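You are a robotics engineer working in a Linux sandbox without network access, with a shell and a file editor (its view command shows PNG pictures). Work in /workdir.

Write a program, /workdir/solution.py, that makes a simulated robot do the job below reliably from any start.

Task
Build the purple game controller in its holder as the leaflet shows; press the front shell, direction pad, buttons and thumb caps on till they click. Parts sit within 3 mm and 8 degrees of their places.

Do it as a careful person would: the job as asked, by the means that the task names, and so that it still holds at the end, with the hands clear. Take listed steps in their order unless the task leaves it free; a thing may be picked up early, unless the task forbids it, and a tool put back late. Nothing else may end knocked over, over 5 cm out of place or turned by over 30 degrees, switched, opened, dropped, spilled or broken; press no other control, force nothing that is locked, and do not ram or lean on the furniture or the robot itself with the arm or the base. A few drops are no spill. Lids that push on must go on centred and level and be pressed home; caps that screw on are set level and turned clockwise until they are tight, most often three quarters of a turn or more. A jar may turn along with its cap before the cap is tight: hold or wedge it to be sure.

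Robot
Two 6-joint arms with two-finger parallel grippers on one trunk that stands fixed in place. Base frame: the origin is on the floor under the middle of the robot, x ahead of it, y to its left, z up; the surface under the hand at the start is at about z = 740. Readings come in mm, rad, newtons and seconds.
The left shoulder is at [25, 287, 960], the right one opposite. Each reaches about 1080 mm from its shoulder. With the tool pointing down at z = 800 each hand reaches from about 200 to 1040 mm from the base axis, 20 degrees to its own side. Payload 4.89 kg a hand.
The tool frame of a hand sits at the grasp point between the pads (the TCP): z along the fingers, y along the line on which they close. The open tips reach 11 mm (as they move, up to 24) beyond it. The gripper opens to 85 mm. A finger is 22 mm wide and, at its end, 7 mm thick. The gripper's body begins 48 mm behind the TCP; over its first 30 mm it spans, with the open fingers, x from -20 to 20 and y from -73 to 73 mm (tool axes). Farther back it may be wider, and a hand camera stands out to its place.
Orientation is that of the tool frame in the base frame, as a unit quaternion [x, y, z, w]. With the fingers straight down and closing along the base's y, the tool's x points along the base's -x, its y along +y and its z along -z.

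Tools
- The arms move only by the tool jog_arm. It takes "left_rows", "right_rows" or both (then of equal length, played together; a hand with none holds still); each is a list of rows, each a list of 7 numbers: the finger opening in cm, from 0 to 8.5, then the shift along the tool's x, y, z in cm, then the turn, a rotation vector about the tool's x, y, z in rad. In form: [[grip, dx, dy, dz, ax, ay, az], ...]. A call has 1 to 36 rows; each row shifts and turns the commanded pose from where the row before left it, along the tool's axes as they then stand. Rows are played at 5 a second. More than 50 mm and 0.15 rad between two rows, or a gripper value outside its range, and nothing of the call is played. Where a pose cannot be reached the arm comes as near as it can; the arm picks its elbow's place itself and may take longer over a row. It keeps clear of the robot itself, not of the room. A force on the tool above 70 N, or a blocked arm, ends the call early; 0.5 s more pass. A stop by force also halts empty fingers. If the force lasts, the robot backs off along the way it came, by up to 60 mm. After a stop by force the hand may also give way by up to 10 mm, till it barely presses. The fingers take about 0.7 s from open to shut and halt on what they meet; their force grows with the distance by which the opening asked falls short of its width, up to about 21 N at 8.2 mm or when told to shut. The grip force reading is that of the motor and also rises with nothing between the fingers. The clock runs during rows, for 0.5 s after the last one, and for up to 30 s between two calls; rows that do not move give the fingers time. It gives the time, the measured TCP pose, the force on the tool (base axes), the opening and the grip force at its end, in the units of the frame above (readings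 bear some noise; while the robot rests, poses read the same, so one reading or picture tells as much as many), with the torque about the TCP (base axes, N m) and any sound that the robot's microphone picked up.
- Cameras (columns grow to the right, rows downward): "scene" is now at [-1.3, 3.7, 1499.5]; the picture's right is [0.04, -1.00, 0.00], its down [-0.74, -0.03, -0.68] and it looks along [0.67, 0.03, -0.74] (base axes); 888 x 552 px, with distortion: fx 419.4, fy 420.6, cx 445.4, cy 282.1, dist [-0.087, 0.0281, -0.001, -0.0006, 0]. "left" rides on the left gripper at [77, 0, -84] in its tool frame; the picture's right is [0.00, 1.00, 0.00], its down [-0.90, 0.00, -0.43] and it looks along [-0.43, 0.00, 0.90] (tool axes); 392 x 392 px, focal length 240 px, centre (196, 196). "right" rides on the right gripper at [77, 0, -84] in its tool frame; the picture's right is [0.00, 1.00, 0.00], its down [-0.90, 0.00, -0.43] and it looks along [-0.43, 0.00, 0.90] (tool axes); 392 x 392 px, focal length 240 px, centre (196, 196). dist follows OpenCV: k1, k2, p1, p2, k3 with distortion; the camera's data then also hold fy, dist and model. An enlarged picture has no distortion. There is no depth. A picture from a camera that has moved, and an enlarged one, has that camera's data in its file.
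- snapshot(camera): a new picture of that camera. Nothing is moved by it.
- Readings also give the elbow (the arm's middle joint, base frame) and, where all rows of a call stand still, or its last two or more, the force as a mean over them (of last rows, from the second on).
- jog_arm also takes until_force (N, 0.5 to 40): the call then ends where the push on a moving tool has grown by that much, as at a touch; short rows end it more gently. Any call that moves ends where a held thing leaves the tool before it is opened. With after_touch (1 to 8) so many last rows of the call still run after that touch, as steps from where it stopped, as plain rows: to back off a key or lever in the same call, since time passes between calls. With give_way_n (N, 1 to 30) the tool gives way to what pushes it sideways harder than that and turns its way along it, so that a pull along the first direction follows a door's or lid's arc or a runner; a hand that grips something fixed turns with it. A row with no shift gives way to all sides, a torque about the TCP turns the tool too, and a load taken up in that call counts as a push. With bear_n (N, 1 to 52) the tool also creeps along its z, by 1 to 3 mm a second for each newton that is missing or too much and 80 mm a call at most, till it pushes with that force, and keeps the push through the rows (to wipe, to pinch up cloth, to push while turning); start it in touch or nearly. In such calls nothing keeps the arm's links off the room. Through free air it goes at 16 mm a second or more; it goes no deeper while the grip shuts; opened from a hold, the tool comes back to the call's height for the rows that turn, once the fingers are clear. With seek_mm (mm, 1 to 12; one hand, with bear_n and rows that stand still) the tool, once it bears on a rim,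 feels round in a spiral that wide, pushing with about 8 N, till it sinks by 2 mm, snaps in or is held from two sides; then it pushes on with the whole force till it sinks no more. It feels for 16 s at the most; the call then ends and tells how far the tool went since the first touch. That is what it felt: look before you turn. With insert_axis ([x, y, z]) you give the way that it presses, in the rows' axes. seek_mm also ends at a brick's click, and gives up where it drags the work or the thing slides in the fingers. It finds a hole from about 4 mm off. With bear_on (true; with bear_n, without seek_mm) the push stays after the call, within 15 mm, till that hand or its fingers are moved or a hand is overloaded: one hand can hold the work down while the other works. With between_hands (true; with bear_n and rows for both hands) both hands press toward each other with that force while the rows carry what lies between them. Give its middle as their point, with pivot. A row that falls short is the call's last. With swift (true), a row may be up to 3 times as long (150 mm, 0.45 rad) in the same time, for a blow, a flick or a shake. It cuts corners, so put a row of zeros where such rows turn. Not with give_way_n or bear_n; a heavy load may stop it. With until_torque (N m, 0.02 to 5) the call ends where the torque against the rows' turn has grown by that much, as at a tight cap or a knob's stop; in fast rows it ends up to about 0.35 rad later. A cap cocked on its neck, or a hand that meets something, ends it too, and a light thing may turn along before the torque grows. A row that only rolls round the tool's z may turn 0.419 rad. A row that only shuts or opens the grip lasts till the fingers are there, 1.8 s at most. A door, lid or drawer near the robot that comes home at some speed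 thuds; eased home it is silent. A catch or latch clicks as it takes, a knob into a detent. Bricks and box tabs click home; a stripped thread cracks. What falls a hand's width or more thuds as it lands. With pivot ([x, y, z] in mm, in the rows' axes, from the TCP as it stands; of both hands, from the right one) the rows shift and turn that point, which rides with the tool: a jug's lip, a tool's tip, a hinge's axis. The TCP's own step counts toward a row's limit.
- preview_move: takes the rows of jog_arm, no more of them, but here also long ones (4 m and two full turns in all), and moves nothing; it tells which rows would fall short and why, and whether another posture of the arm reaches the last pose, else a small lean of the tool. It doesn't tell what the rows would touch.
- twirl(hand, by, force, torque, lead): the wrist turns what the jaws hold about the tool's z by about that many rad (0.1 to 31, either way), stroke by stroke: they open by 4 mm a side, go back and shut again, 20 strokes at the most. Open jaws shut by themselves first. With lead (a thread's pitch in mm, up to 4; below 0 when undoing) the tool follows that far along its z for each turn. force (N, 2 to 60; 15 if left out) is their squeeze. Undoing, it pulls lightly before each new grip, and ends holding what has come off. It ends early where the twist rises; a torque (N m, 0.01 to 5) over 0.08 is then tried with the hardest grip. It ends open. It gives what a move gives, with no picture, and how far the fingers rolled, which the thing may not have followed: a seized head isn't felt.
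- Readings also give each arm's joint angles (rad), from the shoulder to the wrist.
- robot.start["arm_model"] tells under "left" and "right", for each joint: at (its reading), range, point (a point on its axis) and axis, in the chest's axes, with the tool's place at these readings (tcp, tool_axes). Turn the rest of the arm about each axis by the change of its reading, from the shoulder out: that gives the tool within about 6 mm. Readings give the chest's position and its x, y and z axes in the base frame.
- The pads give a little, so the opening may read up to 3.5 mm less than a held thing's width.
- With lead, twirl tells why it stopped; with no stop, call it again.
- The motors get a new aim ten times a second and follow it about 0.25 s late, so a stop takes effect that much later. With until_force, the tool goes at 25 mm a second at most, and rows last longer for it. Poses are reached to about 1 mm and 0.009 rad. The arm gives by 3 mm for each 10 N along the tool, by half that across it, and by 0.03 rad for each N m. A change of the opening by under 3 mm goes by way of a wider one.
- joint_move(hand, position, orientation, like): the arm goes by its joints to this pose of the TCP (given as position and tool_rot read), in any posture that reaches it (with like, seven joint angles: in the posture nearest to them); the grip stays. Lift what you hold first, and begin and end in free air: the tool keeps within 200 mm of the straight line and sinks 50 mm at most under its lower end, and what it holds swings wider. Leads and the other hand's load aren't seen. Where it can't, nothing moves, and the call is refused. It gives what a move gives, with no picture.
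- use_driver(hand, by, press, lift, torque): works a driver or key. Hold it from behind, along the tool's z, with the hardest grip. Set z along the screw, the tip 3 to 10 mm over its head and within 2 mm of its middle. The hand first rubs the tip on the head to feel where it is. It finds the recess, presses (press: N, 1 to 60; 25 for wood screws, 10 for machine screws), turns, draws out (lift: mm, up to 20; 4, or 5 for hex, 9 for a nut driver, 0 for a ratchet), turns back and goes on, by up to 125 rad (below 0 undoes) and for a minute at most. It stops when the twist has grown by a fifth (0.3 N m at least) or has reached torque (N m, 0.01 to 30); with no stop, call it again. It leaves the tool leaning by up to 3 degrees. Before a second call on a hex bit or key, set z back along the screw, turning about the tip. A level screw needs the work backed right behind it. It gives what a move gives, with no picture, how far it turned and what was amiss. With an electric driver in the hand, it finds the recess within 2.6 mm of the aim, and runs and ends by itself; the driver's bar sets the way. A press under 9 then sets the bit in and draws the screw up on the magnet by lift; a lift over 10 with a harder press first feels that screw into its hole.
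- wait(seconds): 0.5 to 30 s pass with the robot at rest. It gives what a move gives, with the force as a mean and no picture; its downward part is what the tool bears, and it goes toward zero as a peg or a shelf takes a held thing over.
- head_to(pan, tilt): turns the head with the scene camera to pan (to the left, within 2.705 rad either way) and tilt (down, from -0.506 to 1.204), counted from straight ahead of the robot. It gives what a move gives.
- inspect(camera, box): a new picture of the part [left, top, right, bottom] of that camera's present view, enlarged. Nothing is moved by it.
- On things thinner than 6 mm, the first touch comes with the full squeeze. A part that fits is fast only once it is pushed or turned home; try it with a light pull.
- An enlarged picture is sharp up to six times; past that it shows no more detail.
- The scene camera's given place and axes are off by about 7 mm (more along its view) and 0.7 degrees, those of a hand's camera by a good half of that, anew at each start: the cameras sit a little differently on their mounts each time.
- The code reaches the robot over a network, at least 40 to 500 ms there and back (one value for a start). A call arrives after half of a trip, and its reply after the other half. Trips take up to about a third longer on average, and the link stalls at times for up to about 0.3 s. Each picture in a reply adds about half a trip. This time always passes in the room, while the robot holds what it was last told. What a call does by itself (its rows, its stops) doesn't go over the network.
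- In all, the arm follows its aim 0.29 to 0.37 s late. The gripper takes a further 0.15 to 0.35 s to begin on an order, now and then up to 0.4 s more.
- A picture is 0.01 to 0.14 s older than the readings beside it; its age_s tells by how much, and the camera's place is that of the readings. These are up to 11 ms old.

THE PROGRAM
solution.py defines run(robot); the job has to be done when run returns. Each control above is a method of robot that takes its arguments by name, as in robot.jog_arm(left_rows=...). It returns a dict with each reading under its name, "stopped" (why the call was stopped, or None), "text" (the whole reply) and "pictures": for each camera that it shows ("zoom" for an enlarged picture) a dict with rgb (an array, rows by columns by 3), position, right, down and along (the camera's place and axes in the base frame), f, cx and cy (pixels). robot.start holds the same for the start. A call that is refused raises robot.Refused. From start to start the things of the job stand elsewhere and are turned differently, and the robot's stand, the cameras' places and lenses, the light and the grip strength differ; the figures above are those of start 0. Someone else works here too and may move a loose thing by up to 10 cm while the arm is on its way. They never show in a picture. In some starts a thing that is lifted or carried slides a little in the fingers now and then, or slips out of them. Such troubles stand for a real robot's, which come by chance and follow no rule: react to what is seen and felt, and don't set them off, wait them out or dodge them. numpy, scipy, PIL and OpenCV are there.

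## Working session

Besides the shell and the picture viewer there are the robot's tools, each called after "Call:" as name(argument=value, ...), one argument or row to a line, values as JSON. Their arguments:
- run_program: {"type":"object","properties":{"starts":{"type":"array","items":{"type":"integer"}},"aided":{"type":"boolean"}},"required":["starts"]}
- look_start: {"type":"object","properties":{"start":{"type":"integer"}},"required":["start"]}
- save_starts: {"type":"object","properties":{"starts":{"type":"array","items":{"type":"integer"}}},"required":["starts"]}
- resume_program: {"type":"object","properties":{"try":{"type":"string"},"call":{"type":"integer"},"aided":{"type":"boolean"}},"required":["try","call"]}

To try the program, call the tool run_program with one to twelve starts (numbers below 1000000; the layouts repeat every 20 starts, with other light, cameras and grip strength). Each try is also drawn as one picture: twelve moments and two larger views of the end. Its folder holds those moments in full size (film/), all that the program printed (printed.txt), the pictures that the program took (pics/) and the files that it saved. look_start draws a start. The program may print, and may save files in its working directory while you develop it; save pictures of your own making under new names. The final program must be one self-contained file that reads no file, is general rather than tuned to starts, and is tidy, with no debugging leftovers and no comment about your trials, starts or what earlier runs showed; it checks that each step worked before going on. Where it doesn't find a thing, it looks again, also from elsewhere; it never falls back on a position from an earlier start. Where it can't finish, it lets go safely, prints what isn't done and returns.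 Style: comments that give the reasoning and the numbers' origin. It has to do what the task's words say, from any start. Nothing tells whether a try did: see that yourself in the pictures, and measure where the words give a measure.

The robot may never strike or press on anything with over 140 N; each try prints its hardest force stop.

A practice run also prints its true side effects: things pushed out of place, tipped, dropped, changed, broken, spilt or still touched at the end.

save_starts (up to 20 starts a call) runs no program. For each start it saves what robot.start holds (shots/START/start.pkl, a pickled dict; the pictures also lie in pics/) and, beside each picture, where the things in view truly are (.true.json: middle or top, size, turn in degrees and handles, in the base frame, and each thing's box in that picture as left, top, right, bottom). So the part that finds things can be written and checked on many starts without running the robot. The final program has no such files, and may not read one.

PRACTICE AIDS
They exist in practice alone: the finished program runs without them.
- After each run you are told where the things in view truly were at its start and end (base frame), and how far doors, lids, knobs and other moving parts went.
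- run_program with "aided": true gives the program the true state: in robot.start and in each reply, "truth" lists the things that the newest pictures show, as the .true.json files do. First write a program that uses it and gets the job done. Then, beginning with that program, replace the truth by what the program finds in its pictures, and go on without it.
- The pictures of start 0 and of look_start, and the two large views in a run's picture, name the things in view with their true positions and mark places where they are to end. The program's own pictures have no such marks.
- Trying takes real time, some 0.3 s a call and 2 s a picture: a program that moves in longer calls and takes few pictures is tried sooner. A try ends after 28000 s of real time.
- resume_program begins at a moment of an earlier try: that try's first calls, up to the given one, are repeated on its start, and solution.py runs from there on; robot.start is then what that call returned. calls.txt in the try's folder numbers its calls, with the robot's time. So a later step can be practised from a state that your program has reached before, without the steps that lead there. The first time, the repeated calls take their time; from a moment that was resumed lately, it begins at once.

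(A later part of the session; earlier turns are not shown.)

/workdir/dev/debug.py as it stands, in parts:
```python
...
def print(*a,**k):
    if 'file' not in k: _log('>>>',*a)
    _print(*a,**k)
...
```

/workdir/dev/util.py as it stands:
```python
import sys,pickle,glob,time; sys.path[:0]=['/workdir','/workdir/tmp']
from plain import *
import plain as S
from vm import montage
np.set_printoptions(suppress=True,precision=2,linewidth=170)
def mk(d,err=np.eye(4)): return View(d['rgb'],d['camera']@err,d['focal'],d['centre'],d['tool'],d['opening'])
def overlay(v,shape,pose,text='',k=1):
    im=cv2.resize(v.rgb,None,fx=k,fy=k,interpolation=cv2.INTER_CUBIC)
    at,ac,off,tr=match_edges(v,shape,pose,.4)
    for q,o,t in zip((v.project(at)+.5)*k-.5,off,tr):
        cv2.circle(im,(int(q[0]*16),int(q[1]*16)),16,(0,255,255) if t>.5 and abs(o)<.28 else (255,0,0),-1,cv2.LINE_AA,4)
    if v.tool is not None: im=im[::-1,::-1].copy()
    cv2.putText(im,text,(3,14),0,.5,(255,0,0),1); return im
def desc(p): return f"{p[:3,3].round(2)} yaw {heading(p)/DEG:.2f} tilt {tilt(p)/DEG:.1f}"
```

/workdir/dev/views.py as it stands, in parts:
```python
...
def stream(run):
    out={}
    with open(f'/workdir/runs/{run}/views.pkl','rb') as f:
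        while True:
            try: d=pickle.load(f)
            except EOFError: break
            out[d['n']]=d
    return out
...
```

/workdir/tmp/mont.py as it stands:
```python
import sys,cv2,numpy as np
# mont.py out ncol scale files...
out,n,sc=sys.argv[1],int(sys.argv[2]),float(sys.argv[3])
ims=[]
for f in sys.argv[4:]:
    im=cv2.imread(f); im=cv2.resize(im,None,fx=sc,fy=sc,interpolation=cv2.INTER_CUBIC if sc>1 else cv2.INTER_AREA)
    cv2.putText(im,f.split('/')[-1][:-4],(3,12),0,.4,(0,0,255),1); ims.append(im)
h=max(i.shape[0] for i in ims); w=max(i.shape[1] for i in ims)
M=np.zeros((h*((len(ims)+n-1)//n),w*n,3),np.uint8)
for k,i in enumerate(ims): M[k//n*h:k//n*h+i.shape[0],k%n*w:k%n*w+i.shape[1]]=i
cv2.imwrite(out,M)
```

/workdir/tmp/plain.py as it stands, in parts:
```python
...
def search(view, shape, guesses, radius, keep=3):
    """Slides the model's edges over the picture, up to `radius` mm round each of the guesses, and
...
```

Call:
run_program(
  starts=[57,59,60,65,70,62],
  aided=true,
)

```text
start 57: the program ran to its end; ended at 723 s after 490 calls; force stops 0; side effects: none; picture: runs/020_start57/film.png
truly, at the start (base frame, mm): rumble motor middle [824.0, 134.0, 752.0], turned -26.0 degrees; rumble motor middle [559.0, 70.0, 752.0], turned 68.0 degrees; battery pack middle [905.0, 93.0, 744.0], turned 164.0 degrees; stick board middle [639.0, -214.0, 750.0], turned 129.0 degrees; purple front shell middle [877.0, -198.0, 748.0], turned -90.0 degrees; white thumb cap middle [782.0, 137.0, 749.0], turned -81.0 degrees; white thumb cap middle [865.0, 180.0, 749.0], turned -67.0 degrees; direction pad middle [692.0, 132.0, 747.0], turned -95.0 degrees; orange face button middle [630.0, 80.0, 747.0], turned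 -99.0 degrees; teal face button middle [703.0, -28.0, 747.0], turned 114.0 degrees; pink face button middle [706.0, 61.0, 747.0], turned -67.0 degrees; yellow face button middle [628.0, -17.0, 747.0], turned -112.0 degrees; white face button middle [683.0, -68.0, 747.0], turned -22.0 degrees; board rest middle [719.0, -200.0, 747.0], turned -90.0 degrees; dust washer middle [731.0, 355.0, 761.0], turned -90.0 degrees; purple back shell middle [798.0, 0.0, 755.0], turned -90.0 degrees
truly, at the end (base frame, mm): rumble motor middle [767.0, 66.0, 762.0], turned -90.0 degrees; rumble motor middle [768.0, -64.0, 762.0], turned -95.0 degrees; battery pack middle [815.0, 1.0, 752.0], turned -90.0 degrees; stick board middle [815.0, 1.0, 769.0], turned -90.0 degrees; purple front shell middle [797.0, 1.0, 771.0], turned -90.0 degrees; white thumb cap middle [803.0, -22.0, 782.0], turned -79.0 degrees; white thumb cap middle [804.0, 24.0, 782.0], turned -70.0 degrees; direction pad middle [821.0, 50.0, 776.0], turned -90.0 degrees; orange face button middle [833.0, -48.0, 776.0], turned -106.0 degrees; teal face button middle [821.0, -61.0, 776.0], turned -103.0 degrees; pink face button middle [808.0, -48.0, 776.0], turned 53.0 degrees; yellow face button middle [821.0, -36.0, 776.0], turned -102.0 degrees; white face button middle [827.0, 1.0, 776.0], turned -46.0 degrees; dust washer middle [731.0, 355.0, 761.0], turned -90.0 degrees
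finding the holder: done
left motor: done
right motor: done
battery: done
board: done
front shell: done
direction pad: INJECTED slip at row 1/10
direction pad: done
white button: done
yellow button: done
pink button: INJECTED slip at row 4/10
pink button: done
teal button: INJECTED slip at row 7/8
teal button: done
orange button: done
left thumb cap: done
right thumb cap: done
making sure that nothing has come off: done
taking the hands away: done

start 59: the program ran to its end; ended at 1178 s after 459 calls; force stops 0; side effects: none; picture: runs/020_start59/film.png
truly, at the start (base frame, mm): rumble motor middle [636.0, -20.0, 752.0], turned -115.0 degrees; rumble motor middle [729.0, 340.0, 752.0], turned -12.0 degrees; battery pack middle [556.0, 349.0, 744.0], turned -87.0 degrees; stick board middle [523.0, 68.0, 750.0], turned 84.0 degrees; purple front shell middle [739.0, -146.0, 748.0], turned 112.0 degrees; white thumb cap middle [769.0, 269.0, 749.0], turned -93.0 degrees; white thumb cap middle [807.0, 227.0, 749.0], turned -59.0 degrees; direction pad middle [534.0, 214.0, 747.0], turned -98.0 degrees; orange face button middle [612.0, 293.0, 747.0], turned -97.0 degrees; teal face button middle [589.0, 35.0, 747.0], turned -117.0 degrees; pink face button middle [711.0, 228.0, 747.0], turned 116.0 degrees; yellow face button middle [559.0, -35.0, 747.0], turned 150.0 degrees; white face button middle [562.0, 171.0, 747.0], turned -109.0 degrees; dust washer middle [631.0, 455.0, 761.0], turned -90.0 degrees; shaft cover middle [695.0, 455.0, 764.0], turned -90.0 degrees; board rest middle [619.0, -100.0, 747.0], turned -90.0 degrees
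truly, at the end (base frame, mm): rumble motor middle [642.0, -118.0, 751.0], turned -125.0 degrees; rumble motor middle [667.0, 165.0, 762.0], turned -89.0 degrees; battery pack middle [556.0, 349.0, 744.0], turned -87.0 degrees; stick board middle [523.0, 68.0, 750.0], turned 84.0 degrees; purple front shell middle [741.0, -149.0, 748.0], turned 112.0 degrees; white thumb cap middle [769.0, 269.0, 749.0], turned -93.0 degrees; white thumb cap middle [807.0, 227.0, 749.0], turned -59.0 degrees; direction pad middle [534.0, 214.0, 747.0], turned -98.0 degrees; orange face button middle [612.0, 293.0, 747.0], turned -97.0 degrees; teal face button middle [589.0, 35.0, 747.0], turned -117.0 degrees; pink face button middle [711.0, 228.0, 747.0], turned 116.0 degrees; yellow face button middle [559.0, -35.0, 747.0], turned 150.0 degrees; white face button middle [562.0, 171.0, 747.0], turned -109.0 degrees; dust washer middle [631.0, 455.0, 761.0], turned -90.0 degrees; shaft cover middle [695.0, 455.0, 764.0], turned -90.0 degrees; peg stand middle [695.0, 455.0, 751.0], turned -90.0 degrees
finding the holder: done
left motor: done
right motor: INJECTED slip at row 3/6
right motor: it does not sit in its place
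right motor: it does not sit in its place
FAILED right motor: nowhere to be seen
Stopped. right motor: nowhere to be seen.
Not fitted: right motor, battery, board, front shell, direction pad, white button, yellow button, pink button, teal button, orange button, left thumb cap, right thumb cap
taking the hands away: done

start 60: the program ran to its end; ended at 1382 s after 767 calls; force stops 0; side effects: none; picture: runs/020_start60/film.png
truly, at the start (base frame, mm): rumble motor middle [762.0, 184.0, 752.0], turned 173.0 degrees; rumble motor middle [906.0, 193.0, 752.0], turned 151.0 degrees; battery pack middle [573.0, 214.0, 744.0], turned -30.0 degrees; stick board middle [628.0, -240.0, 750.0], turned -166.0 degrees; purple front shell middle [827.0, -258.0, 748.0], turned -94.0 degrees; white thumb cap middle [731.0, 95.0, 749.0], turned -82.0 degrees; white thumb cap middle [817.0, 103.0, 749.0], turned -64.0 degrees; direction pad middle [635.0, 57.0, 747.0], turned 98.0 degrees; orange face button middle [699.0, 133.0, 747.0], turned -79.0 degrees; teal face button middle [708.0, -166.0, 747.0], turned -102.0 degrees; pink face button middle [631.0, -36.0, 747.0], turned -49.0 degrees; yellow face button middle [631.0, -90.0, 747.0], turned -89.0 degrees; white face button middle [674.0, 1.0, 747.0], turned 160.0 degrees; dust washer middle [731.0, 305.0, 761.0], turned -90.0 degrees; shaft cover middle [795.0, 305.0, 764.0], turned -90.0 degrees; peg stand middle [795.0, 305.0, 751.0], turned -90.0 degrees
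truly, at the end (base frame, mm): rumble motor middle [767.0, -115.0, 762.0], turned -91.0 degrees; rumble motor middle [769.0, 15.0, 762.0], turned -87.0 degrees; battery pack middle [815.0, -50.0, 752.0], turned -91.0 degrees; stick board middle [815.0, -51.0, 769.0], turned -91.0 degrees; purple front shell middle [797.0, -50.0, 771.0], turned -90.0 degrees; white thumb cap middle [803.0, -73.0, 782.0], turned -81.0 degrees; white thumb cap middle [804.0, -27.0, 782.0], turned -59.0 degrees; direction pad middle [821.0, -1.0, 776.0], turned 89.0 degrees; orange face button middle [833.0, -99.0, 776.0], turned 121.0 degrees; teal face button middle [820.0, -112.0, 776.0], turned -55.0 degrees; pink face button middle [808.0, -99.0, 776.0], turned 15.0 degrees; yellow face button middle [820.0, -87.0, 776.0], turned 165.0 degrees; white face button middle [826.0, -50.0, 776.0], turned 166.0 degrees
finding the holder: done
left motor: done
right motor: done
battery: INJECTED slip at row 15/18
battery: done
board: INJECTED slip at row 7/17
board: done
front shell: INJECTED slip at row 8/12
front shell: done
direction pad: done
white button: done
yellow button: INJECTED slip at row 3/13
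yellow button: done
pink button: INJECTED slip at row 7/11
pink button: done
teal button: done
orange button: INJECTED slip at row 4/14
orange button: done
left thumb cap: INJECTED slip at row 6/9
left thumb cap: done
right thumb cap: done
making sure that nothing has come off: done
taking the hands away: done

start 65: the program ran to its end; ended at 1332 s after 746 calls; force stops 0; side effects: none; picture: runs/020_start65/film.png
truly, at the start (base frame, mm): rumble motor middle [696.0, 321.0, 752.0], turned 116.0 degrees; rumble motor middle [833.0, -26.0, 752.0], turned 66.0 degrees; battery pack middle [818.0, 121.0, 744.0], turned -134.0 degrees; stick board middle [551.0, -138.0, 750.0], turned -98.0 degrees; purple front shell middle [768.0, -136.0, 748.0], turned -12.0 degrees; white thumb cap middle [700.0, 197.0, 749.0], turned -71.0 degrees; white thumb cap middle [728.0, 256.0, 749.0], turned -84.0 degrees; direction pad middle [634.0, 184.0, 747.0], turned -95.0 degrees; orange face button middle [560.0, 175.0, 747.0], turned -126.0 degrees; teal face button middle [554.0, 31.0, 747.0], turned -101.0 degrees; pink face button middle [561.0, 114.0, 747.0], turned -71.0 degrees; yellow face button middle [624.0, -64.0, 747.0], turned -106.0 degrees; white face button middle [602.0, 5.0, 747.0], turned -82.0 degrees; board rest middle [619.0, -150.0, 747.0], turned -90.0 degrees; purple back shell middle [698.0, 50.0, 755.0], turned -90.0 degrees; dust washer middle [631.0, 405.0, 761.0], turned -90.0 degrees
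truly, at the end (base frame, mm): rumble motor middle [667.0, -14.0, 762.0], turned -95.0 degrees; rumble motor middle [667.0, 116.0, 762.0], turned -89.0 degrees; battery pack middle [714.0, 50.0, 752.0], turned -90.0 degrees; stick board middle [714.0, 51.0, 769.0], turned -90.0 degrees; purple front shell middle [696.0, 51.0, 771.0], turned -91.0 degrees; white thumb cap middle [702.0, 28.0, 782.0], turned -84.0 degrees; white thumb cap middle [702.0, 74.0, 782.0], turned -83.0 degrees; direction pad middle [721.0, 100.0, 776.0], turned 180.0 degrees; orange face button middle [732.0, 1.0, 776.0], turned -130.0 degrees; teal face button middle [511.0, 114.0, 746.0], turned 63.0 degrees; pink face button middle [707.0, 2.0, 776.0], turned -77.0 degrees; yellow face button middle [720.0, 14.0, 776.0], turned -136.0 degrees; white face button middle [726.0, 50.0, 776.0], turned -76.0 degrees; dust washer middle [631.0, 405.0, 761.0], turned -90.0 degrees; arcade stick case middle [695.0, 590.0, 783.0], turned -90.0 degrees; shaft cover middle [695.0, 405.0, 764.0], turned -90.0 degrees
finding the holder: done
left motor: INJECTED slip at row 8/22
left motor: done
right motor: done
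battery: INJECTED slip at row 6/9
battery: done
board: done
front shell: INJECTED slip at row 2/13
front shell: done
direction pad: done
white button: INJECTED slip at row 1/9
white button: the hand met something on its way
white button: done
yellow button: INJECTED slip at row 6/9
yellow button: done
pink button: done
teal button: INJECTED slip at row 7/10
teal button: the hand met something on its way
FAILED teal button: not done in 10 tries
orange button: done
left thumb cap: done
right thumb cap: INJECTED slip at row 1/10
right thumb cap: done
making sure that nothing has come off: done
taking the hands away: done

start 70: the program ran to its end; ended at 2436 s after 1511 calls; force stops 0; side effects: none; picture: runs/020_start70/film.png
truly, at the start (base frame, mm): rumble motor middle [481.0, 148.0, 752.0], turned -98.0 degrees; rumble motor middle [624.0, 194.0, 752.0], turned 74.0 degrees; battery pack middle [433.0, -105.0, 744.0], turned -61.0 degrees; stick board middle [533.0, -327.0, 750.0], turned -5.0 degrees; purple front shell middle [711.0, -245.0, 748.0], turned 131.0 degrees; white thumb cap middle [508.0, -18.0, 749.0], turned -99.0 degrees; white thumb cap middle [686.0, 164.0, 749.0], turned -73.0 degrees; direction pad middle [500.0, 52.0, 747.0], turned -55.0 degrees; orange face button middle [551.0, 129.0, 747.0], turned -58.0 degrees; teal face button middle [555.0, -87.0, 747.0], turned -93.0 degrees; pink face button middle [545.0, 77.0, 747.0], turned -114.0 degrees; yellow face button middle [530.0, -167.0, 747.0], turned -117.0 degrees; white face button middle [602.0, 81.0, 747.0], turned -58.0 degrees; shaft cover middle [645.0, 305.0, 764.0], turned -90.0 degrees; dust washer middle [581.0, 305.0, 761.0], turned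 -90.0 degrees; ball top middle [709.0, 305.0, 764.0], turned -90.0 degrees
truly, at the end (base frame, mm): rumble motor middle [619.0, 15.0, 762.0], turned -91.0 degrees; rumble motor middle [616.0, -115.0, 762.0], turned -91.0 degrees; stick board middle [664.0, -51.0, 769.0], turned -92.0 degrees; purple front shell middle [647.0, -51.0, 771.0], turned -92.0 degrees; white thumb cap middle [652.0, -73.0, 782.0], turned -102.0 degrees; white thumb cap middle [520.0, -161.0, 749.0], turned -75.0 degrees; direction pad middle [672.0, -2.0, 776.0], turned -91.0 degrees; orange face button middle [580.0, 100.0, 747.0], turned 105.0 degrees; teal face button middle [668.0, -113.0, 776.0], turned -97.0 degrees; pink face button middle [656.0, -100.0, 776.0], turned -109.0 degrees; yellow face button middle [669.0, -88.0, 776.0], turned 162.0 degrees; white face button middle [676.0, -51.0, 776.0], turned 13.0 degrees; arcade stick case middle [645.0, 490.0, 783.0], turned -90.0 degrees; dust washer middle [581.0, 305.0, 761.0], turned -90.0 degrees; shaft cover middle [645.0, 305.0, 764.0], turned -90.0 degrees; board rest middle [569.0, -250.0, 747.0], turned -90.0 degrees
finding the holder: done
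left motor: INJECTED slip at row 6/11
left motor: done
right motor: done
battery: done
board: done
front shell: done
direction pad: done
white button: INJECTED slip at row 3/9
white button: done
yellow button: done
pink button: done
teal button: done
orange button: INJECTED slip at row 5/14
orange button: the right arm fell short of its aim
orange button: the right arm fell short of its aim
orange button: the hand met something on its way
orange button: it does not sink into its place
FAILED orange button: not done in 10 tries
left thumb cap: it does not sink into its place
left thumb cap: it does not sink into its place
left thumb cap: it does not sink into its place
left thumb cap: it does not sink into its place
left thumb cap: it does not sink into its place
left thumb cap: it does not sink into its place
left thumb cap: it does not sink into its place
left thumb cap: it does not sink into its place
left thumb cap: it does not sink into its place
left thumb cap: it does not sink into its place
FAILED left thumb cap: not done in 10 tries
right thumb cap: it does not sink into its place
right thumb cap: it does not sink into its place
right thumb cap: done
making sure that nothing has come off: done
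taking the hands away: done

start 62: the program ran to its end; ended at 1154 s after 690 calls; force stops 0; side effects: none; picture: runs/020_start62/film.png
truly, at the start (base frame, mm): rumble motor middle [808.0, 54.0, 752.0], turned -105.0 degrees; rumble motor middle [818.0, 122.0, 752.0], turned 60.0 degrees; battery pack middle [564.0, 322.0, 744.0], turned 76.0 degrees; stick board middle [508.0, 145.0, 750.0], turned -110.0 degrees; purple front shell middle [750.0, -175.0, 748.0], turned 107.0 degrees; white thumb cap middle [762.0, 181.0, 749.0], turned -85.0 degrees; white thumb cap middle [732.0, 221.0, 749.0], turned -90.0 degrees; direction pad middle [588.0, 168.0, 747.0], turned -98.0 degrees; orange face button middle [576.0, 248.0, 747.0], turned -29.0 degrees; teal face button middle [593.0, -68.0, 747.0], turned -56.0 degrees; pink face button middle [637.0, 176.0, 747.0], turned -82.0 degrees; yellow face button middle [574.0, -33.0, 747.0], turned -173.0 degrees; white face button middle [557.0, 41.0, 747.0], turned -76.0 degrees; board rest middle [619.0, -150.0, 747.0], turned -90.0 degrees; dust washer middle [631.0, 405.0, 761.0], turned -90.0 degrees; shaft cover middle [695.0, 405.0, 764.0], turned -90.0 degrees
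truly, at the end (base frame, mm): rumble motor middle [668.0, -16.0, 762.0], turned -89.0 degrees; rumble motor middle [666.0, 115.0, 762.0], turned -94.0 degrees; battery pack middle [714.0, 50.0, 752.0], turned -89.0 degrees; stick board middle [714.0, 50.0, 769.0], turned -90.0 degrees; purple front shell middle [697.0, 50.0, 771.0], turned -89.0 degrees; white thumb cap middle [703.0, 73.0, 782.0], turned 92.0 degrees; white thumb cap middle [703.0, 27.0, 782.0], turned -164.0 degrees; direction pad middle [720.0, 99.0, 776.0], turned -89.0 degrees; orange face button middle [733.0, 1.0, 776.0], turned -29.0 degrees; teal face button middle [721.0, -12.0, 776.0], turned 15.0 degrees; pink face button middle [708.0, 1.0, 776.0], turned -41.0 degrees; yellow face button middle [721.0, 13.0, 776.0], turned 76.0 degrees; white face button middle [726.0, 50.0, 776.0], turned -74.0 degrees; dust washer middle [631.0, 405.0, 761.0], turned -90.0 degrees; arcade stick case middle [695.0, 590.0, 783.0], turned -90.0 degrees; shaft cover middle [695.0, 405.0, 764.0], turned -90.0 degrees
finding the holder: done
left motor: done
right motor: done
battery: INJECTED slip at row 17/24
battery: the hand met something on its way
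battery: done
board: INJECTED slip at row 8/13
board: done
front shell: done
direction pad: done
white button: done
yellow button: INJECTED slip at row 6/10
yellow button: the hand met something on its way
yellow button: done
pink button: done
teal button: INJECTED slip at row 8/9
teal button: done
orange button: done
left thumb cap: INJECTED slip at row 5/9
left thumb cap: done
right thumb cap: INJECTED slip at row 4/11
right thumb cap: done
making sure that nothing has come off: done
taking the hands away: done
```

```bash
cd /workdir; grep -A32 "INJECTED" runs/020_start59/log.txt | cut -c1-170; ls runs/020_start59/*survey*; echo; grep -A90 "teal button: INJ" runs/020_start65/log.txt | grep -v "locate_fallen" | cut -c1-150 | head -64
```

```text
[68 114.2] >>> right motor: INJECTED slip at row 3/6
[80 121.5] stock {'right motor': (781, -174), 'battery': (555, 349), 'board': (523, 67), 'front shell': (742, -148), 'direction pad': (534, 213), 'white button': (562, 17
[81 121.5] TRUTH survey [([642.0, -118.0, 751.0], -125.0, 90), ([667.0, 165.0, 762.0], -89.0, 0)]
[85 139.3] examine locate_fallen 0.24 [ 769.13 -164.53  768.14] yaw 97.4 tilt 166.6
[89 151.1] examine locate_fallen 0.44 [ 725.76 -129.03  758.31] yaw -118.2 tilt 156.2
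[91 156.5] examine either_end_up 0.31 [ 726.55 -129.2   757.67] yaw -103.0 tilt 157.6
[95 169.1] examine locate_fallen 0.42 [ 743.87 -171.8   756.92] yaw -148.9 tilt 156.4
[97 173.8] examine either_end_up 0.42 [ 744.34 -171.88  756.08] yaw -112.4 tilt 156.4
[101 184.7] examine locate_fallen 0.27 [ 731.4  -205.61  765.7 ] yaw -91.5 tilt 135.0
[105 193.5] examine locate_fallen 0.30 [ 779.56 -162.2   756.33] yaw 46.9 tilt 105.9
[110 207.6] examine locate_fallen 0.29 [736.46 189.17 753.52] yaw 156.4 tilt 66.5
[114 223.1] examine locate_fallen 0.27 [739.83   5.1  753.51] yaw -60.5 tilt 107.9
[118 240.0] examine locate_fallen 0.26 [696.38 462.01 759.62] yaw -28.7 tilt 148.8
[128 246.5] stock {'right motor': None, 'battery': (556, 349), 'board': (523, 68), 'front shell': (741, -148), 'direction pad': (534, 213), 'white button': (562, 170), 'y
[132 262.9] examine locate_fallen 0.38 [646.53  29.15 783.96] yaw -62.8 tilt 109.1
[136 277.9] examine locate_fallen 0.35 [762.92  91.51 766.08] yaw 90.7 tilt 94.8
[140 293.3] examine locate_fallen 0.43 [642.78 183.57 762.84] yaw -37.7 tilt 155.9
[142 306.8] examine either_end_up 0.33 [641.66 182.69 762.55] yaw 15.2 tilt 155.2
[146 315.4] examine locate_fallen 0.36 [763.17 101.01 765.38] yaw 92.0 tilt 95.3
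[150 332.2] examine locate_fallen 0.31 [529.16 212.43 761.16] yaw -13.9 tilt 143.5
[154 342.3] examine locate_fallen 0.24 [691.14 458.54 744.07] yaw -166.9 tilt 41.5
[165 351.5] stock {'right motor': (617, -69), 'battery': None, 'board': (523, 68), 'front shell': (741, -147), 'direction pad': (533, 214), 'white button': (562, 171), 'y
[169 367.5] examine locate_fallen 0.29 [603.71 -76.98 764.64] yaw 89.5 tilt 157.8
[174 381.4] examine locate_fallen 0.31 [729.79 156.51 765.9 ] yaw -123.4 tilt 67.2
[178 396.6] examine locate_fallen 0.42 [661.15 169.95 784.52] yaw -4.0 tilt 172.6
[182 411.9] examine locate_fallen 0.41 [643.32  14.58 759.75] yaw 175.7 tilt 165.3
[186 425.2] examine locate_fallen 0.44 [743.8  111.28 743.63] yaw 8.6 tilt 72.4
[188 435.5] examine either_end_up 0.42 [744.13 110.22 742.47] yaw 32.1 tilt 72.4
[192 445.1] examine locate_fallen 0.31 [749.18 -70.69 761.68] yaw -115.5 tilt 157.2
[194 449.5] check_seated locate 0.33 d(tool) [ 4.6  -0.4  -0.01] [ 0.2 -0.3 83.5]
[194 449.5] >>> right motor: it does not sit in its place
[198 456.5] examine locate_fallen 0.47 [662.48  33.19 771.28] yaw 118.3 tilt 150.2
[200 465.9] examine either_end_up 0.37 [662.25  33.29 770.84] yaw 163.2 tilt 149.0
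runs/020_start59/o038_survey.jpg
runs/020_start59/o080_survey.jpg
runs/020_start59/o128_survey.jpg
runs/020_start59/o165_survey.jpg
runs/020_start59/o211_survey.jpg
runs/020_start59/o259_survey.jpg
runs/020_start59/o294_survey.jpg
runs/020_start59/o340_survey.jpg
runs/020_start59/o388_survey.jpg
runs/020_start59/o427_survey.jpg

[472 795.5] >>> teal button: INJECTED slip at row 7/10
[484 802.8] stock {'teal button': None, 'orange button': (560, 174), 'left thumb cap': (727, 256), 'right thumb cap': (699, 196)}
[485 802.8] TRUTH survey [([655.0, 79.0, 752.0], 137.0, 0)]
[491 822.2] examine either_end_up 0.82 [653.73  79.21 760.23] yaw 173.3 tilt 179.4
[491 822.2] plan teal button left yaw 30 room [1.09] RIGHTING -33 w 12.0
[494 831.0] STOP stopped in row 2 (left hand): the force on the tool changed by as much [683.3  92.  801.8]
[494 831.0] >>> teal button: the hand met something on its way
[502 848.2] examine either_end_up 0.87 [653.76  79.21 760.17] yaw -141.4 tilt 179.7
[502 848.2] plan teal button left yaw 60 room [0.75] RIGHTING 47 w 12.0
[511 875.6] STOP stopped in row 8 (left hand): the force on the tool changed by as much [565.9   1.9 764.7]
[511 875.6] release [562.98  13.25 753.91] yaw 164.4 tilt 100.3 [-0.2 -1.   0.7]
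[520 891.9] examine either_end_up 0.82 [558.64  25.76 746.07] yaw 13.6 tilt 89.6
[520 891.9] plan teal button left yaw -76 room [15.33] RIGHTING -33 w 12.0
[528 916.9] STOP stopped in row 9 (left hand): the force on the tool changed by as much [561.9  38.9 766.4]
[528 916.9] release [577.83  39.11 744.33] yaw 89.7 tilt 9.7 [ 0.2  0.9 -0.3]
[537 934.4] examine either_end_up 0.86 [578.74  39.75 755.22] yaw 24.5 tilt 179.7
[537 934.4] plan teal button left yaw 0 room [38.] RIGHTING 47 w 12.0
[546 959.6] STOP stopped in row 9 (left hand): the force on the tool changed by as much [565.4   3.2 764.7]
[546 959.6] release [562.34  14.37 754.16] yaw 59.6 tilt 99.5 [ 0.   0.1 -0.7]
[555 975.5] examine either_end_up 0.86 [557.91  27.16 746.09] yaw 15.5 tilt 90.9
[555 975.5] plan teal button left yaw -74 room [7.59] RIGHTING -33 w 12.0
[563 1000.0] STOP stopped in row 6 (left hand): the force on the tool changed by as much [563.6  80.2 766.3]
[563 1000.0] release [579.59  80.15 744.93] yaw 89.9 tilt 10.4 [0.3 0.4 0.4]
[572 1018.1] examine either_end_up 0.93 [580.03  80.76 745.95] yaw -81.8 tilt 90.1
[572 1018.1] plan teal button left yaw 8 room [7.8] RIGHTING 47 w 12.0
[580 1040.4] STOP stopped in row 7 (left hand): the force on the tool changed by as much [559.3  85.5 764.7]
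[580 1040.4] release [541.49  80.69 746.88] yaw -74.9 tilt 10.0 [-0.2  0.2  0.6]
[589 1058.8] examine either_end_up 0.52 [549.53  83.43 742.63] yaw -78.7 tilt 49.8
[589 1058.8] plan teal button left yaw 10 room [5.2] RIGHTING -21 w 12.3
[598 1082.6] STOP stopped in row 8 (left hand): the force on the tool changed by as much [570.9 -39.4 766.5]
[598 1082.6] release [579.16 -39.01 739.37] yaw -86.9 tilt 2.2 [-0.5  0.4  1. ]
[607 1097.9] examine either_end_up 0.87 [580.72 -39.22 745.4 ] yaw 94.1 tilt 87.3
[607 1097.9] plan teal button left yaw 2 room [4.05] RIGHTING -33 w 12.0
[615 1120.8] STOP stopped in row 7 (left hand): the force on the tool changed by as much [503.8  20.6 766.4]
[615 1120.8] release [519.83  20.83 744.32] yaw 92.0 tilt 7.3 [0.4 0.3 0.2]
[624 1136.1] examine either_end_up 0.92 [516.15  17.4  746.18] yaw -111.2 tilt 89.7
[624 1136.1] plan teal button left yaw -23 room [3.6] RIGHTING 47 w 12.0
[632 1158.5] STOP stopped in row 8 (left hand): the force on the tool changed by as much [517.6 109.6 764.6]
[632 1158.5] release [501.26 119.07 747.08] yaw -118.1 tilt 9.6 [ 0.7 -0.3  1.5]
[635 1164.3] >>> FAILED teal button: not done in 10 tries
[635 1164.3] plan orange button left yaw 0 room [35.19] 
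[637 1167.7] measure locate 0.96 [559.88 174.82 740.  ] yaw 0.0 tilt 0.0
[637 1167.7] plan orange button left yaw 0 room [34.19] 
[642 1174.5] check_grasp3 fit 0.75 d(tool) [-0.3 -0.3 -0. ] [0. 0. 0.]
[645 1180.4] check_grasp0 fit 0.86 d(tool) [-0.04 -0.14 -0.  ] [-0.  0.  0.]
[646 1180.4] check_holder fit 0.69 d(tool) [1.36 0.67 0.  ] [-0.   0.   0.2]
[651 1188.2] bear 3 [48.76 36.67 34.52] yaw 90.0 tilt 0.0 [ 0.1  0.8 -0.2]
[651 1188.2] release [730.92   1.7  774.91] yaw -0.0 tilt 0.0 [ 0.1  0.8 -0.2]
[659 1201.5] HEARD snap
[659 1201.5] bear 2 [48.66 36.99 42.61] yaw 90.1 tilt 0.1 [0.5 0.4 1.9]
[660 1203.3] bear 5 [48.66 37.04 42.51] yaw 90.1 tilt 0.1 [-0.9  0.4  6.9]
[661 1204.7] >>> orange button: done
[661 1204.7] plan left thumb cap left yaw 0 room [14.94] 
[663 1207.7] measure locate 0.88 [727.56 255.94 740.  ] yaw -0.0 tilt 0.0
[663 1207.7] plan left thumb cap left yaw -0 room [14.94] 
[668 1214.4] check_grasp3 fit 0.85 d(tool) [ 0.77 -0.09  0.01] [ 0.  0. -0.]
[671 1220.0] check_grasp0 fit 0.84 d(tool) [ 0.02  0.01 -0.  ] [ 0.  0. -0.]
[672 1220.0] check_holder fit 0.60 d(tool) [-0.87 -0.06 -0.  ] [-0.   0.   0.4]
[677 1227.8] bear 3 [-23.06   6.89  34.36] yaw 89.9 tilt 0.0 [-0.1 -0.5 -0.3]
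[677 1227.8] release [702.16  73.4  774.69] yaw -0.5 tilt 0.0 [-0.1 -0.5 -0.3]
[685 1240.3] bear 3 [-22.74   7.17  52.56] yaw 89.8 tilt 0.1 [-0.9  0.   2.4]
[686 1242.1] bear 7 [-22.64   7.17  52.36] yaw 89.8 tilt 0.4 [-0.8  0.6  6.1]
[687 1243.8] HEARD snap
[687 1243.8] bear 12 [-22.85   7.22  51.36] yaw 89.8 tilt 0.3 [-3.1  1.9 12.8]
```

```bash
cd /workdir && grep -A110 "orange button: INJ" runs/020_start70/log.txt | grep -v -E "locate_fallen|check_grasp1" | cut -c1-150 | head -75
```

```text
[381 707.8] >>> orange button: INJECTED slip at row 5/14
[393 715.3] stock {'orange button': None, 'left thumb cap': (685, 164), 'right thumb cap': (508, -17)}
[394 715.3] TRUTH survey [([587.0, 39.0, 752.0], 58.0, 180)]
[400 737.4] examine either_end_up 0.78 [586.15  38.51 758.92] yaw -71.1 tilt 177.2
[400 737.4] plan orange button right yaw -15 room [1.] RIGHTING -33 w 12.4
[402 745.3] >>> orange button: the right arm fell short of its aim
[404 750.0] >>> orange button: the right arm fell short of its aim
[412 765.6] examine either_end_up 0.93 [586.42  38.88 758.83] yaw 14.9 tilt 179.6
[412 765.6] plan orange button right yaw -37 room [1.4] RIGHTING -33 w 12.0
[415 775.4] STOP stopped in row 3 (right hand): the force on the tool changed by as muc [607.7  24.7 793.7]
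[415 775.4] >>> orange button: the hand met something on its way
[423 790.9] examine either_end_up 0.93 [586.55  38.8  758.81] yaw 166.7 tilt 179.9
[423 790.9] plan orange button right yaw -46 room [1.] RIGHTING 47 w 12.0
[432 817.2] STOP stopped in row 8 (right hand): the force on the tool changed by as muc [ 677.6 -204.5  764.6]
[432 817.2] release [ 666.67 -201.56  753.61] yaw 164.7 tilt 100.3 [ 0.3 -0.9  0.7]
[441 836.2] examine either_end_up 0.92 [ 673.72 -202.84  754.19] yaw -159.0 tilt 179.7
[441 836.2] plan orange button right yaw 0 room [5.7] RIGHTING 47 w 12.0
[450 861.5] STOP stopped in row 10 (right hand): the force on the tool changed by as mu [696.   90.5 764.6]
[450 861.5] release [686.36  96.06 753.89] yaw 150.1 tilt 99.7 [1.1 0.2 0.9]
[460 884.0] examine either_end_up 0.92 [674.46 101.79 745.52] yaw 59.5 tilt 89.9
[460 884.0] plan orange button right yaw -30 room [10.55] RIGHTING -33 w 12.0
[470 915.4] STOP stopped in row 10 (right hand): the force on the tool changed by as mu [502.4 -99.5 766.3]
[470 915.4] release [518.77 -99.5  745.26] yaw 89.5 tilt 9.9 [ 0.1 -0.7  1. ]
[479 933.5] examine either_end_up 0.89 [516.55 -99.59 754.18] yaw -69.3 tilt 179.7
[479 933.5] plan orange button right yaw 0 room [10.19] RIGHTING 47 w 12.0
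[488 958.9] STOP stopped in row 7 (right hand): the force on the tool changed by as muc [532.8  73.3 764.5]
[488 958.9] release [524.49  65.08 753.3 ] yaw -135.2 tilt 99.6 [-0.1 -0.2  0.4]
[497 978.7] examine either_end_up 0.95 [514.11  52.24 745.69] yaw 152.1 tilt 89.5
[497 978.7] plan orange button right yaw 59 room [14.98] RIGHTING -33 w 12.0
[505 1005.0] STOP stopped in row 10 (right hand): the force on the tool changed by as mu [602.5  99.5 766.5]
[505 1005.0] release [618.82  99.39 745.05] yaw 92.5 tilt 9.5 [-0.5 -0.5  0.2]
[515 1028.7] examine either_end_up 0.92 [617.69  99.62 740.21] yaw -134.6 tilt 0.3
[515 1028.7] examine fit 0.88 [617.75  99.62 740.  ] yaw -134.6 tilt 0.0
[515 1028.7] plan orange button left yaw 0 room [14.18] 
[521 1039.3] check_grasp3 fit 0.85 d(tool) [-0.15  0.27  0.  ] [ 0. -0. -0.]
[524 1045.4] check_grasp0 fit 0.79 d(tool) [-0.02  0.12  0.  ] [ 0. -0. -0.]
[525 1045.4] check_holder fit 0.31 d(tool) [ 0.05 -2.3  -0.  ] [ 0.  -0.   0.1]
[529 1053.2] bear 3 [49.27 36.56 38.78] yaw -45.0 tilt 0.0 [-1.1 -0.6  3.1]
[534 1059.2] bear 3 [49.45 36.43 38.58] yaw -44.9 tilt 0.0 [-0.4 -0.6  3.4]
[539 1065.3] bear 3 [49.66 37.53 38.58] yaw -45.0 tilt 0.0 [-1.1 -0.5  3.2]
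[544 1071.6] bear 3 [48.56 37.21 38.47] yaw -44.9 tilt 0.0 [1.2 0.1 3.1]
[548 1076.5] bear 3 [49.86 36.74 38.66] yaw -44.9 tilt 0.0 [0.  0.  3.5]
[553 1082.6] bear 3 [49.08 35.81 38.57] yaw -44.9 tilt 0.0 [-0.3 -0.1  3.7]
[558 1088.7] bear 3 [49.43 37.95 38.56] yaw -44.9 tilt 0.0 [-0.9 -0.2  4. ]
[563 1094.8] bear 3 [48.59 36.56 38.65] yaw -44.9 tilt 0.0 [0.6 0.2 3.6]
[568 1100.9] bear 3 [49.87 37.96 38.54] yaw -44.9 tilt 0.0 [-0.5 -0.3  3.6]
[573 1107.0] bear 3 [49.85 36.09 38.64] yaw -45.0 tilt 0.0 [-1.2 -0.1  2.8]
[578 1113.1] bear 3 [48.54 37.84 38.93] yaw -44.9 tilt 0.0 [ 0.3 -0.2  4.1]
[580 1114.3] >>> orange button: it does not sink into its place
[580 1114.3] >>> FAILED orange button: not done in 10 tries
[583 1125.8] STOP stopped in row 9 (left hand): the force on the tool changed by as much [579.6 100.  773.5]
[583 1125.8] release [579.63 100.37 740.13] yaw -135.0 tilt 0.0 [ 0.2 -0.4  0.5]
[586 1131.8] plan left thumb cap left yaw -0 room [27.33] 
[588 1134.3] measure locate 0.90 [686.3  164.31 740.  ] yaw -0.0 tilt 0.0
[588 1134.3] plan left thumb cap left yaw -0 room [27.53] 
[593 1141.7] check_grasp3 fit 0.81 d(tool) [-0.52  0.09 -0.  ] [-0.  0.  0.]
[596 1147.7] check_grasp0 fit 0.80 d(tool) [-0.03 -0.05 -0.  ] [-0.  0.  0.]
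[597 1147.7] check_holder fit 0.18 d(tool) [-1.47 -1.7   0.  ] [-0.  0.  0.]
[602 1156.5] bear 3 [-22.9    6.42  37.82] yaw 89.9 tilt 0.0 [-0.8  0.   4.5]
[603 1157.9] bear 4 [-22.9    6.42  37.82] yaw 89.9 tilt 0.0 [-0.6 -0.3  5. ]
[608 1164.0] bear 3 [-23.08   6.66  38.13] yaw 89.9 tilt 0.0 [0.3 0.  3.8]
[609 1165.3] bear 4 [-22.98   6.76  38.03] yaw 89.9 tilt 0.0 [-1.2  0.   3.6]
[614 1171.5] bear 3 [-23.04   7.49  37.83] yaw 89.9 tilt 0.0 [-0.8 -0.3  4.5]
[615 1172.8] bear 4 [-23.04   7.49  37.83] yaw 89.9 tilt 0.0 [-1.2 -0.2  3.9]
[620 1179.0] bear 3 [-23.48   6.79  38.04] yaw 89.9 tilt 0.0 [-0.6  1.   3.8]
[621 1180.3] bear 4 [-23.48   6.79  38.04] yaw 89.9 tilt 0.0 [-0.5  1.3  4.1]
[626 1186.4] bear 3 [-22.66   6.58  37.84] yaw 89.9 tilt 0.0 [-0.3  0.8  4.8]
[627 1187.7] bear 4 [-22.66   6.68  37.84] yaw 89.9 tilt 0.0 [-0.4  0.8  5.1]
[631 1192.6] bear 3 [-22.66   5.88  37.94] yaw 89.9 tilt 0.0 [0.3 0.4 4.1]
[632 1194.0] bear 4 [-22.56   5.88  37.94] yaw 89.9 tilt 0.0 [-0.7 -0.1  3.5]
[637 1200.0] bear 3 [-22.81   8.06  38.15] yaw 89.9 tilt 0.0 [-0.5  0.4  4.2]
[638 1201.4] bear 4 [-22.71   8.06  37.95] yaw 89.9 tilt 0.0 [ 0.6 -0.5  3.3]
[643 1207.5] bear 3 [-23.72   5.87  37.95] yaw 89.9 tilt 0.0 [-1.5  0.6  3.6]
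[644 1208.8] bear 4 [-23.72   5.87  37.95] yaw 89.9 tilt 0.0 [-0.3  0.7  3.4]
[648 1213.8] bear 3 [-22.22   7.46  38.16] yaw 89.9 tilt 0.0 [-1.8  0.7  4.2]
```

```bash
cd /workdir && python3 tmp/mont.py tmp/m.png 3 0.55 runs/020_start65/o491_examine_either* runs/020_start65/o502_examine_either* runs/020_start65/o520_examine_either* runs/020_start65/o537_examine_either* runs/020_start65/o555_examine_either* runs/020_start65/o589_examine_either*; python3 -c "
import cv2; print(cv2.imread('/workdir/tmp/m.png').shape)"
```

```text
(432, 648, 3)
```

```bash
cd /workdir && python3 tmp/mont.py tmp/m.png 3 0.9 runs/020_start65/o491_examine_either* runs/020_start65/o502_examine_either* runs/020_start65/o520_examine_either* runs/020_start65/o537_examine_either* runs/020_start65/o555_examine_either* runs/020_start65/o589_examine_either*; cat dev/views.py
```

```text
from util import *
import json,re
def stream(run):
    out={}
    with open(f'/workdir/runs/{run}/views.pkl','rb') as f:
        while True:
            try: d=pickle.load(f)
            except EOFError: break
            out[d['n']]=d
    return out
def truth(st): return json.load(open(f'/workdir/shots/{st%20}/pics/000_scene.true.json'))['things']
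def events(run):
    part=None
    for l in open(f'/workdir/runs/{run}/log.txt'):
        m=re.search(r'\] plan (.*) (left|right) yaw',l)
        if m: part=m.group(1)
        m=re.match(r'\[(\d+) [\d.]+\] (\w+) (fit|locate) ([\d.]+) d\(tool\) \[([^\]]*)\] \[([^\]]*)\] ?(?:\[([^\]]*)\] yaw ([-\d.]+))?',l)
        if m: yield dict(n=int(m.group(1)),who=m.group(2),part=part,support=float(m.group(4)),pos=m.group(7) and np.array(m.group(7).split(),float),yaw=m.group(8) and float(m.group(8)))
def tiles_of(run,which=1):
    first=int(sorted(f for f in os.listdir(f'/workdir/runs/{run}/pics') if f.endswith('scene.png'))[which][:3])+1
    out=[]
    for k in range(first,first+9):
        if not os.path.exists(f"/workdir/runs/{run}/pics/{k:03d}_zoom.json"): continue
        j=json.load(open(f'/workdir/runs/{run}/pics/{k:03d}_zoom.json'))
        out.append(View(cv2.imread(f'/workdir/runs/{run}/pics/{k:03d}_zoom.png')[:,:,::-1].copy(),camera_pose(j),j['f'],(j['cx'],j['cy'])))
    return out
def cal_of(run): return pickle.load(open(f'/workdir/runs/{run}/cal.pkl','rb'))
import os
def runs_of(*p): return [r for r in sorted(os.listdir('/workdir/runs')) if r[:3] in p]
NAMES={'rumble motor':MOTOR,'battery pack':BATTERY,'stick board':BOARD,'purple front shell':FRONT,'white thumb cap':CAP,'direction pad':PAD,**{f'{c} face button':b for c,b in BUTTONS.items()}}
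```

View /workdir/tmp/m.png

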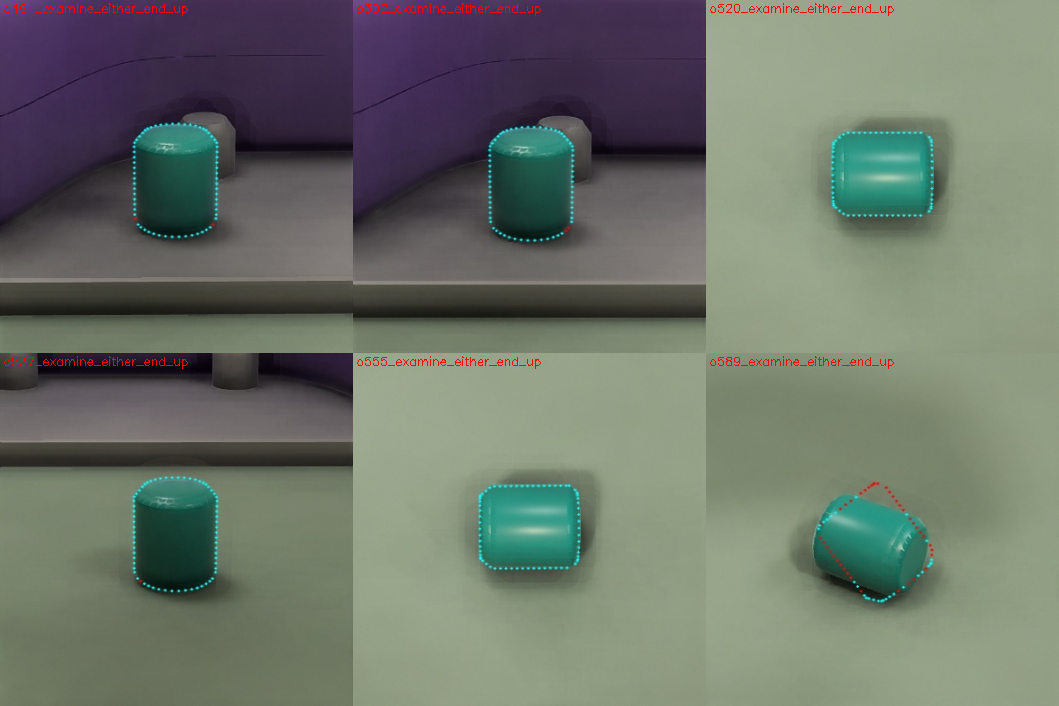

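```bash
cd /workdir && cat > dev/slips.py <<'E'
import sys,re,glob
for f in sorted(sum((glob.glob(f'runs/{p}_*/log.txt') for p in sys.argv[1:]),[])):
    cur=None
    for l in open(f):
        m=re.search(r'\[(\d+) .*>>> (.*): (INJ|the arm stopped.*left the tool)',l)
        if m:
            if cur: print(cur)
            cur=f"{f.split('/')[1][9:]} {m.group(2)} @{m.group(1)}:"
        elif cur:
            if 'TRUTH' in l: cur+=' T'+str([(int(c[2])-740,t) for c,y,t in eval(l[l.index('[(' ):])] if '[(' in l else '?').replace(' ','')
            m=re.search(r'examine (either_end_up|locate_propped) ([\d.]+).*tilt ([\d.]+)',l)
            if m and float(m.group(2))>=.5: cur+=f" {float(m.group(3)):.0f}({m.group(2)[1:]})"
            m=re.search(r'RIGHTING (\S+)',l)
            if m: cur+=f' R{m.group(1)}'
            m=re.search(r'>>> .*?: (.*)',l)
            if m: cur+=' <'+m.group(1)[:18]+'>'
            if m and ('FAILED' in l or m.group(1)=='done'): print(cur[:400]); cur=None
E
python3 dev/slips.py 020; cd dev; python3 - <<'E'
from views import *
ims=[]
for run,ns in (('020_start65',(502,520,555)),('020_start70',(460,497,515))):
    S=stream(run)
    for n in ns:
        im=S[n]['rgb']; h=im.shape[0]; c=im[h//2-85:h//2+85,h//2-85:h//2+85]
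        ims.append(cv2.resize(c[::-1,::-1,::-1],None,fx=2.2,fy=2.2,interpolation=cv2.INTER_CUBIC))
cv2.imwrite('/workdir/tmp/m.png',np.vstack([np.hstack(ims[:3]),np.hstack(ims[3:])]))
E
```

```text
57 direction pad @168: T[(7,0)] 0(.87) <done>
57 pink button @274: T[(6,90)] 93(.94) R47 0(.88) <done>
57 teal button @345: T[(45,88)] 88(.76) R-33 0(.82) <done>
59 right motor @68: T[(11,90),(22,0)] <it does not sit in> T[(11,90),(22,0)] <it does not sit in> T[(11,90),(22,0)] <nowhere to be seen>
60 battery @88: T[(27,90)] 90(.82) R-33 0(.81) <done>
60 board @160: T[(10,0)] 0(.93) <done>
60 front shell @205: T[(31,19)] 19(.89) <done>
60 yellow button @309: T[(6,90)] 90(.89) R0 92(.90) R-33 0(.95) <done>
60 pink button @397: T[(11,90)] 91(.88) R47 0(.93) <done>
60 orange button @494: T[(7,180)] 179(.86) R-33 123(.62) R47 180(.92) R47 180(.94) R-33 90(.91) R47 89(.92) R-33 90(.92) R47 0(.94) <done>
60 left thumb cap @672: T[(9,0),(10,92)] 92(.94) R47 0(.84) <done>
62 battery @88: T[(4,0)] 0(.84) <the hand met somet> 0(.82) <done>
62 board @151: T[(14,8)] 8(.91) <done>
62 yellow button @277: T[(6,90)] 90(.82) R-33 <the hand met somet> 96(.91) R0 91(.92) R47 90(.93) R-33 90(.91) R47 0(.92) <done>
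62 teal button @434: T[(46,0)] 180(.91) R47 180(.84) R-33 87(.92) R-33 0(.87) <done>
62 left thumb cap @566: T[(9,0),(9,0)] 0(.90) <done>
62 right thumb cap @626: T[(42,0),(9,90)] 90(.90) R-33 1(.85) <done>
65 left motor @48: T[(12,0),(11,90)] 90(.85) R47 0(.79) <done>
65 battery @138: T[(4,0)] 1(.75) <done>
65 front shell @215: T[(8,0)] 1(.95) <done>
65 white button @293: T[(6,90)] 90(.91) R-33 <the hand met somet> 91(.95) R0 90(.89) R-33 0(.90) <done>
65 yellow button @392: T[(46,0)] 1(.84) <done>
65 teal button @472: T[(12,0)] 179(.82) R-33 <the hand met somet> 180(.87) R47 90(.82) R-33 180(.86) R47 91(.86) R-33 90(.93) R47 50(.52) R-21 87(.87) R-33 90(.92) R47 <not done in 10 tri>
65 right thumb cap @699: T[(9,0),(42,0)] 0(.82) <done>
70 left motor @48: T[(11,90),(12,0)] 90(.81) R-33 0(.87) <done>
70 white button @234: T[(6,90)] 90(.95) R-33 0(.90) <done>
70 orange button @381: T[(12,180)] 177(.78) R-33 <the right arm fell> <the right arm fell> 180(.93) R-33 <the hand met somet> 180(.93) R47 180(.92) R47 90(.92) R-33 180(.89) R47 90(.95) R-33 0(.92) <it does not sink i> <not done in 10 tri>
```

View /workdir/tmp/m.png

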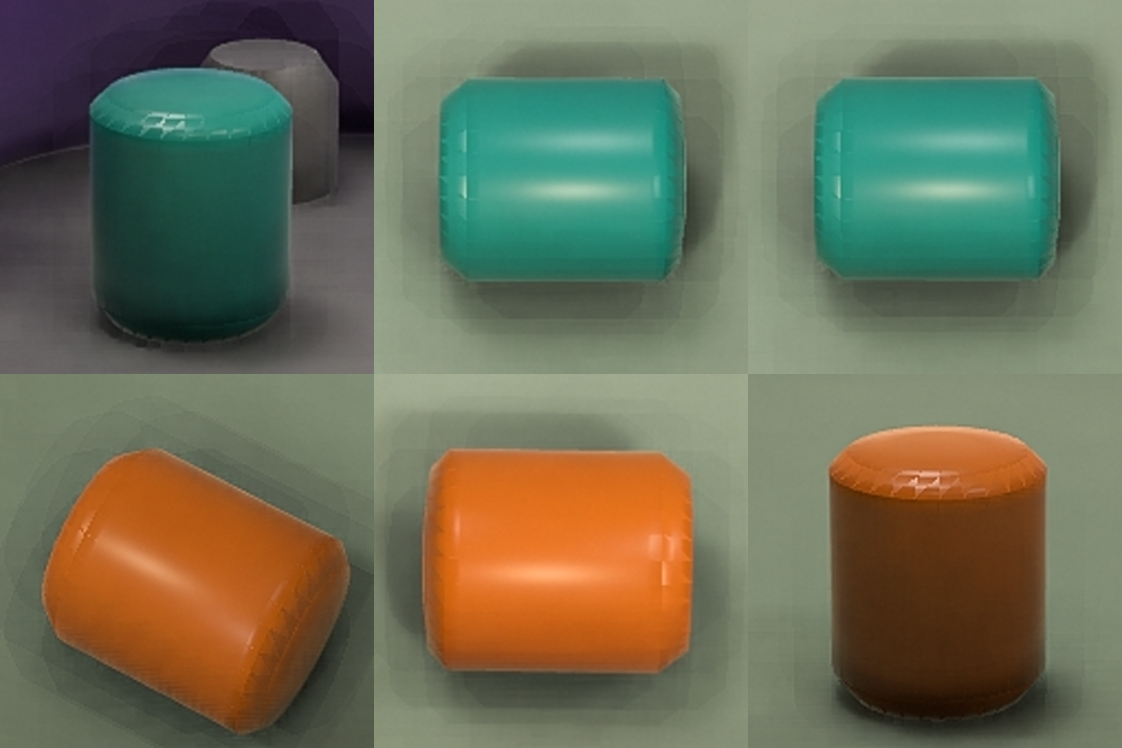

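```bash
cd /workdir && ls runs/020_start62 | grep -v "^o[0-9]"; ls runs/020_start62/pics | tail -5; ls runs/020_start62/film | tail -5; tail -2 runs/020_start62/calls.txt | cut -c1-300; du -sh runs; df -h /workdir | tail -1
```

```text
cal.pkl
calls.txt
film
film.png
log.txt
pics
printed.txt
solution.py
views.pkl
721_zoom.png
724_zoom.json
724_zoom.png
725_zoom.json
725_zoom.png
07_638s.png
08_727s.png
09_900s.png
10_1022s.png
11_1154s.png
689 1150.8 s jog_arm
690 1154.3 s jog_arm
2.8G	runs
/dev/vda        252G  4.4G   77G   6% /
```

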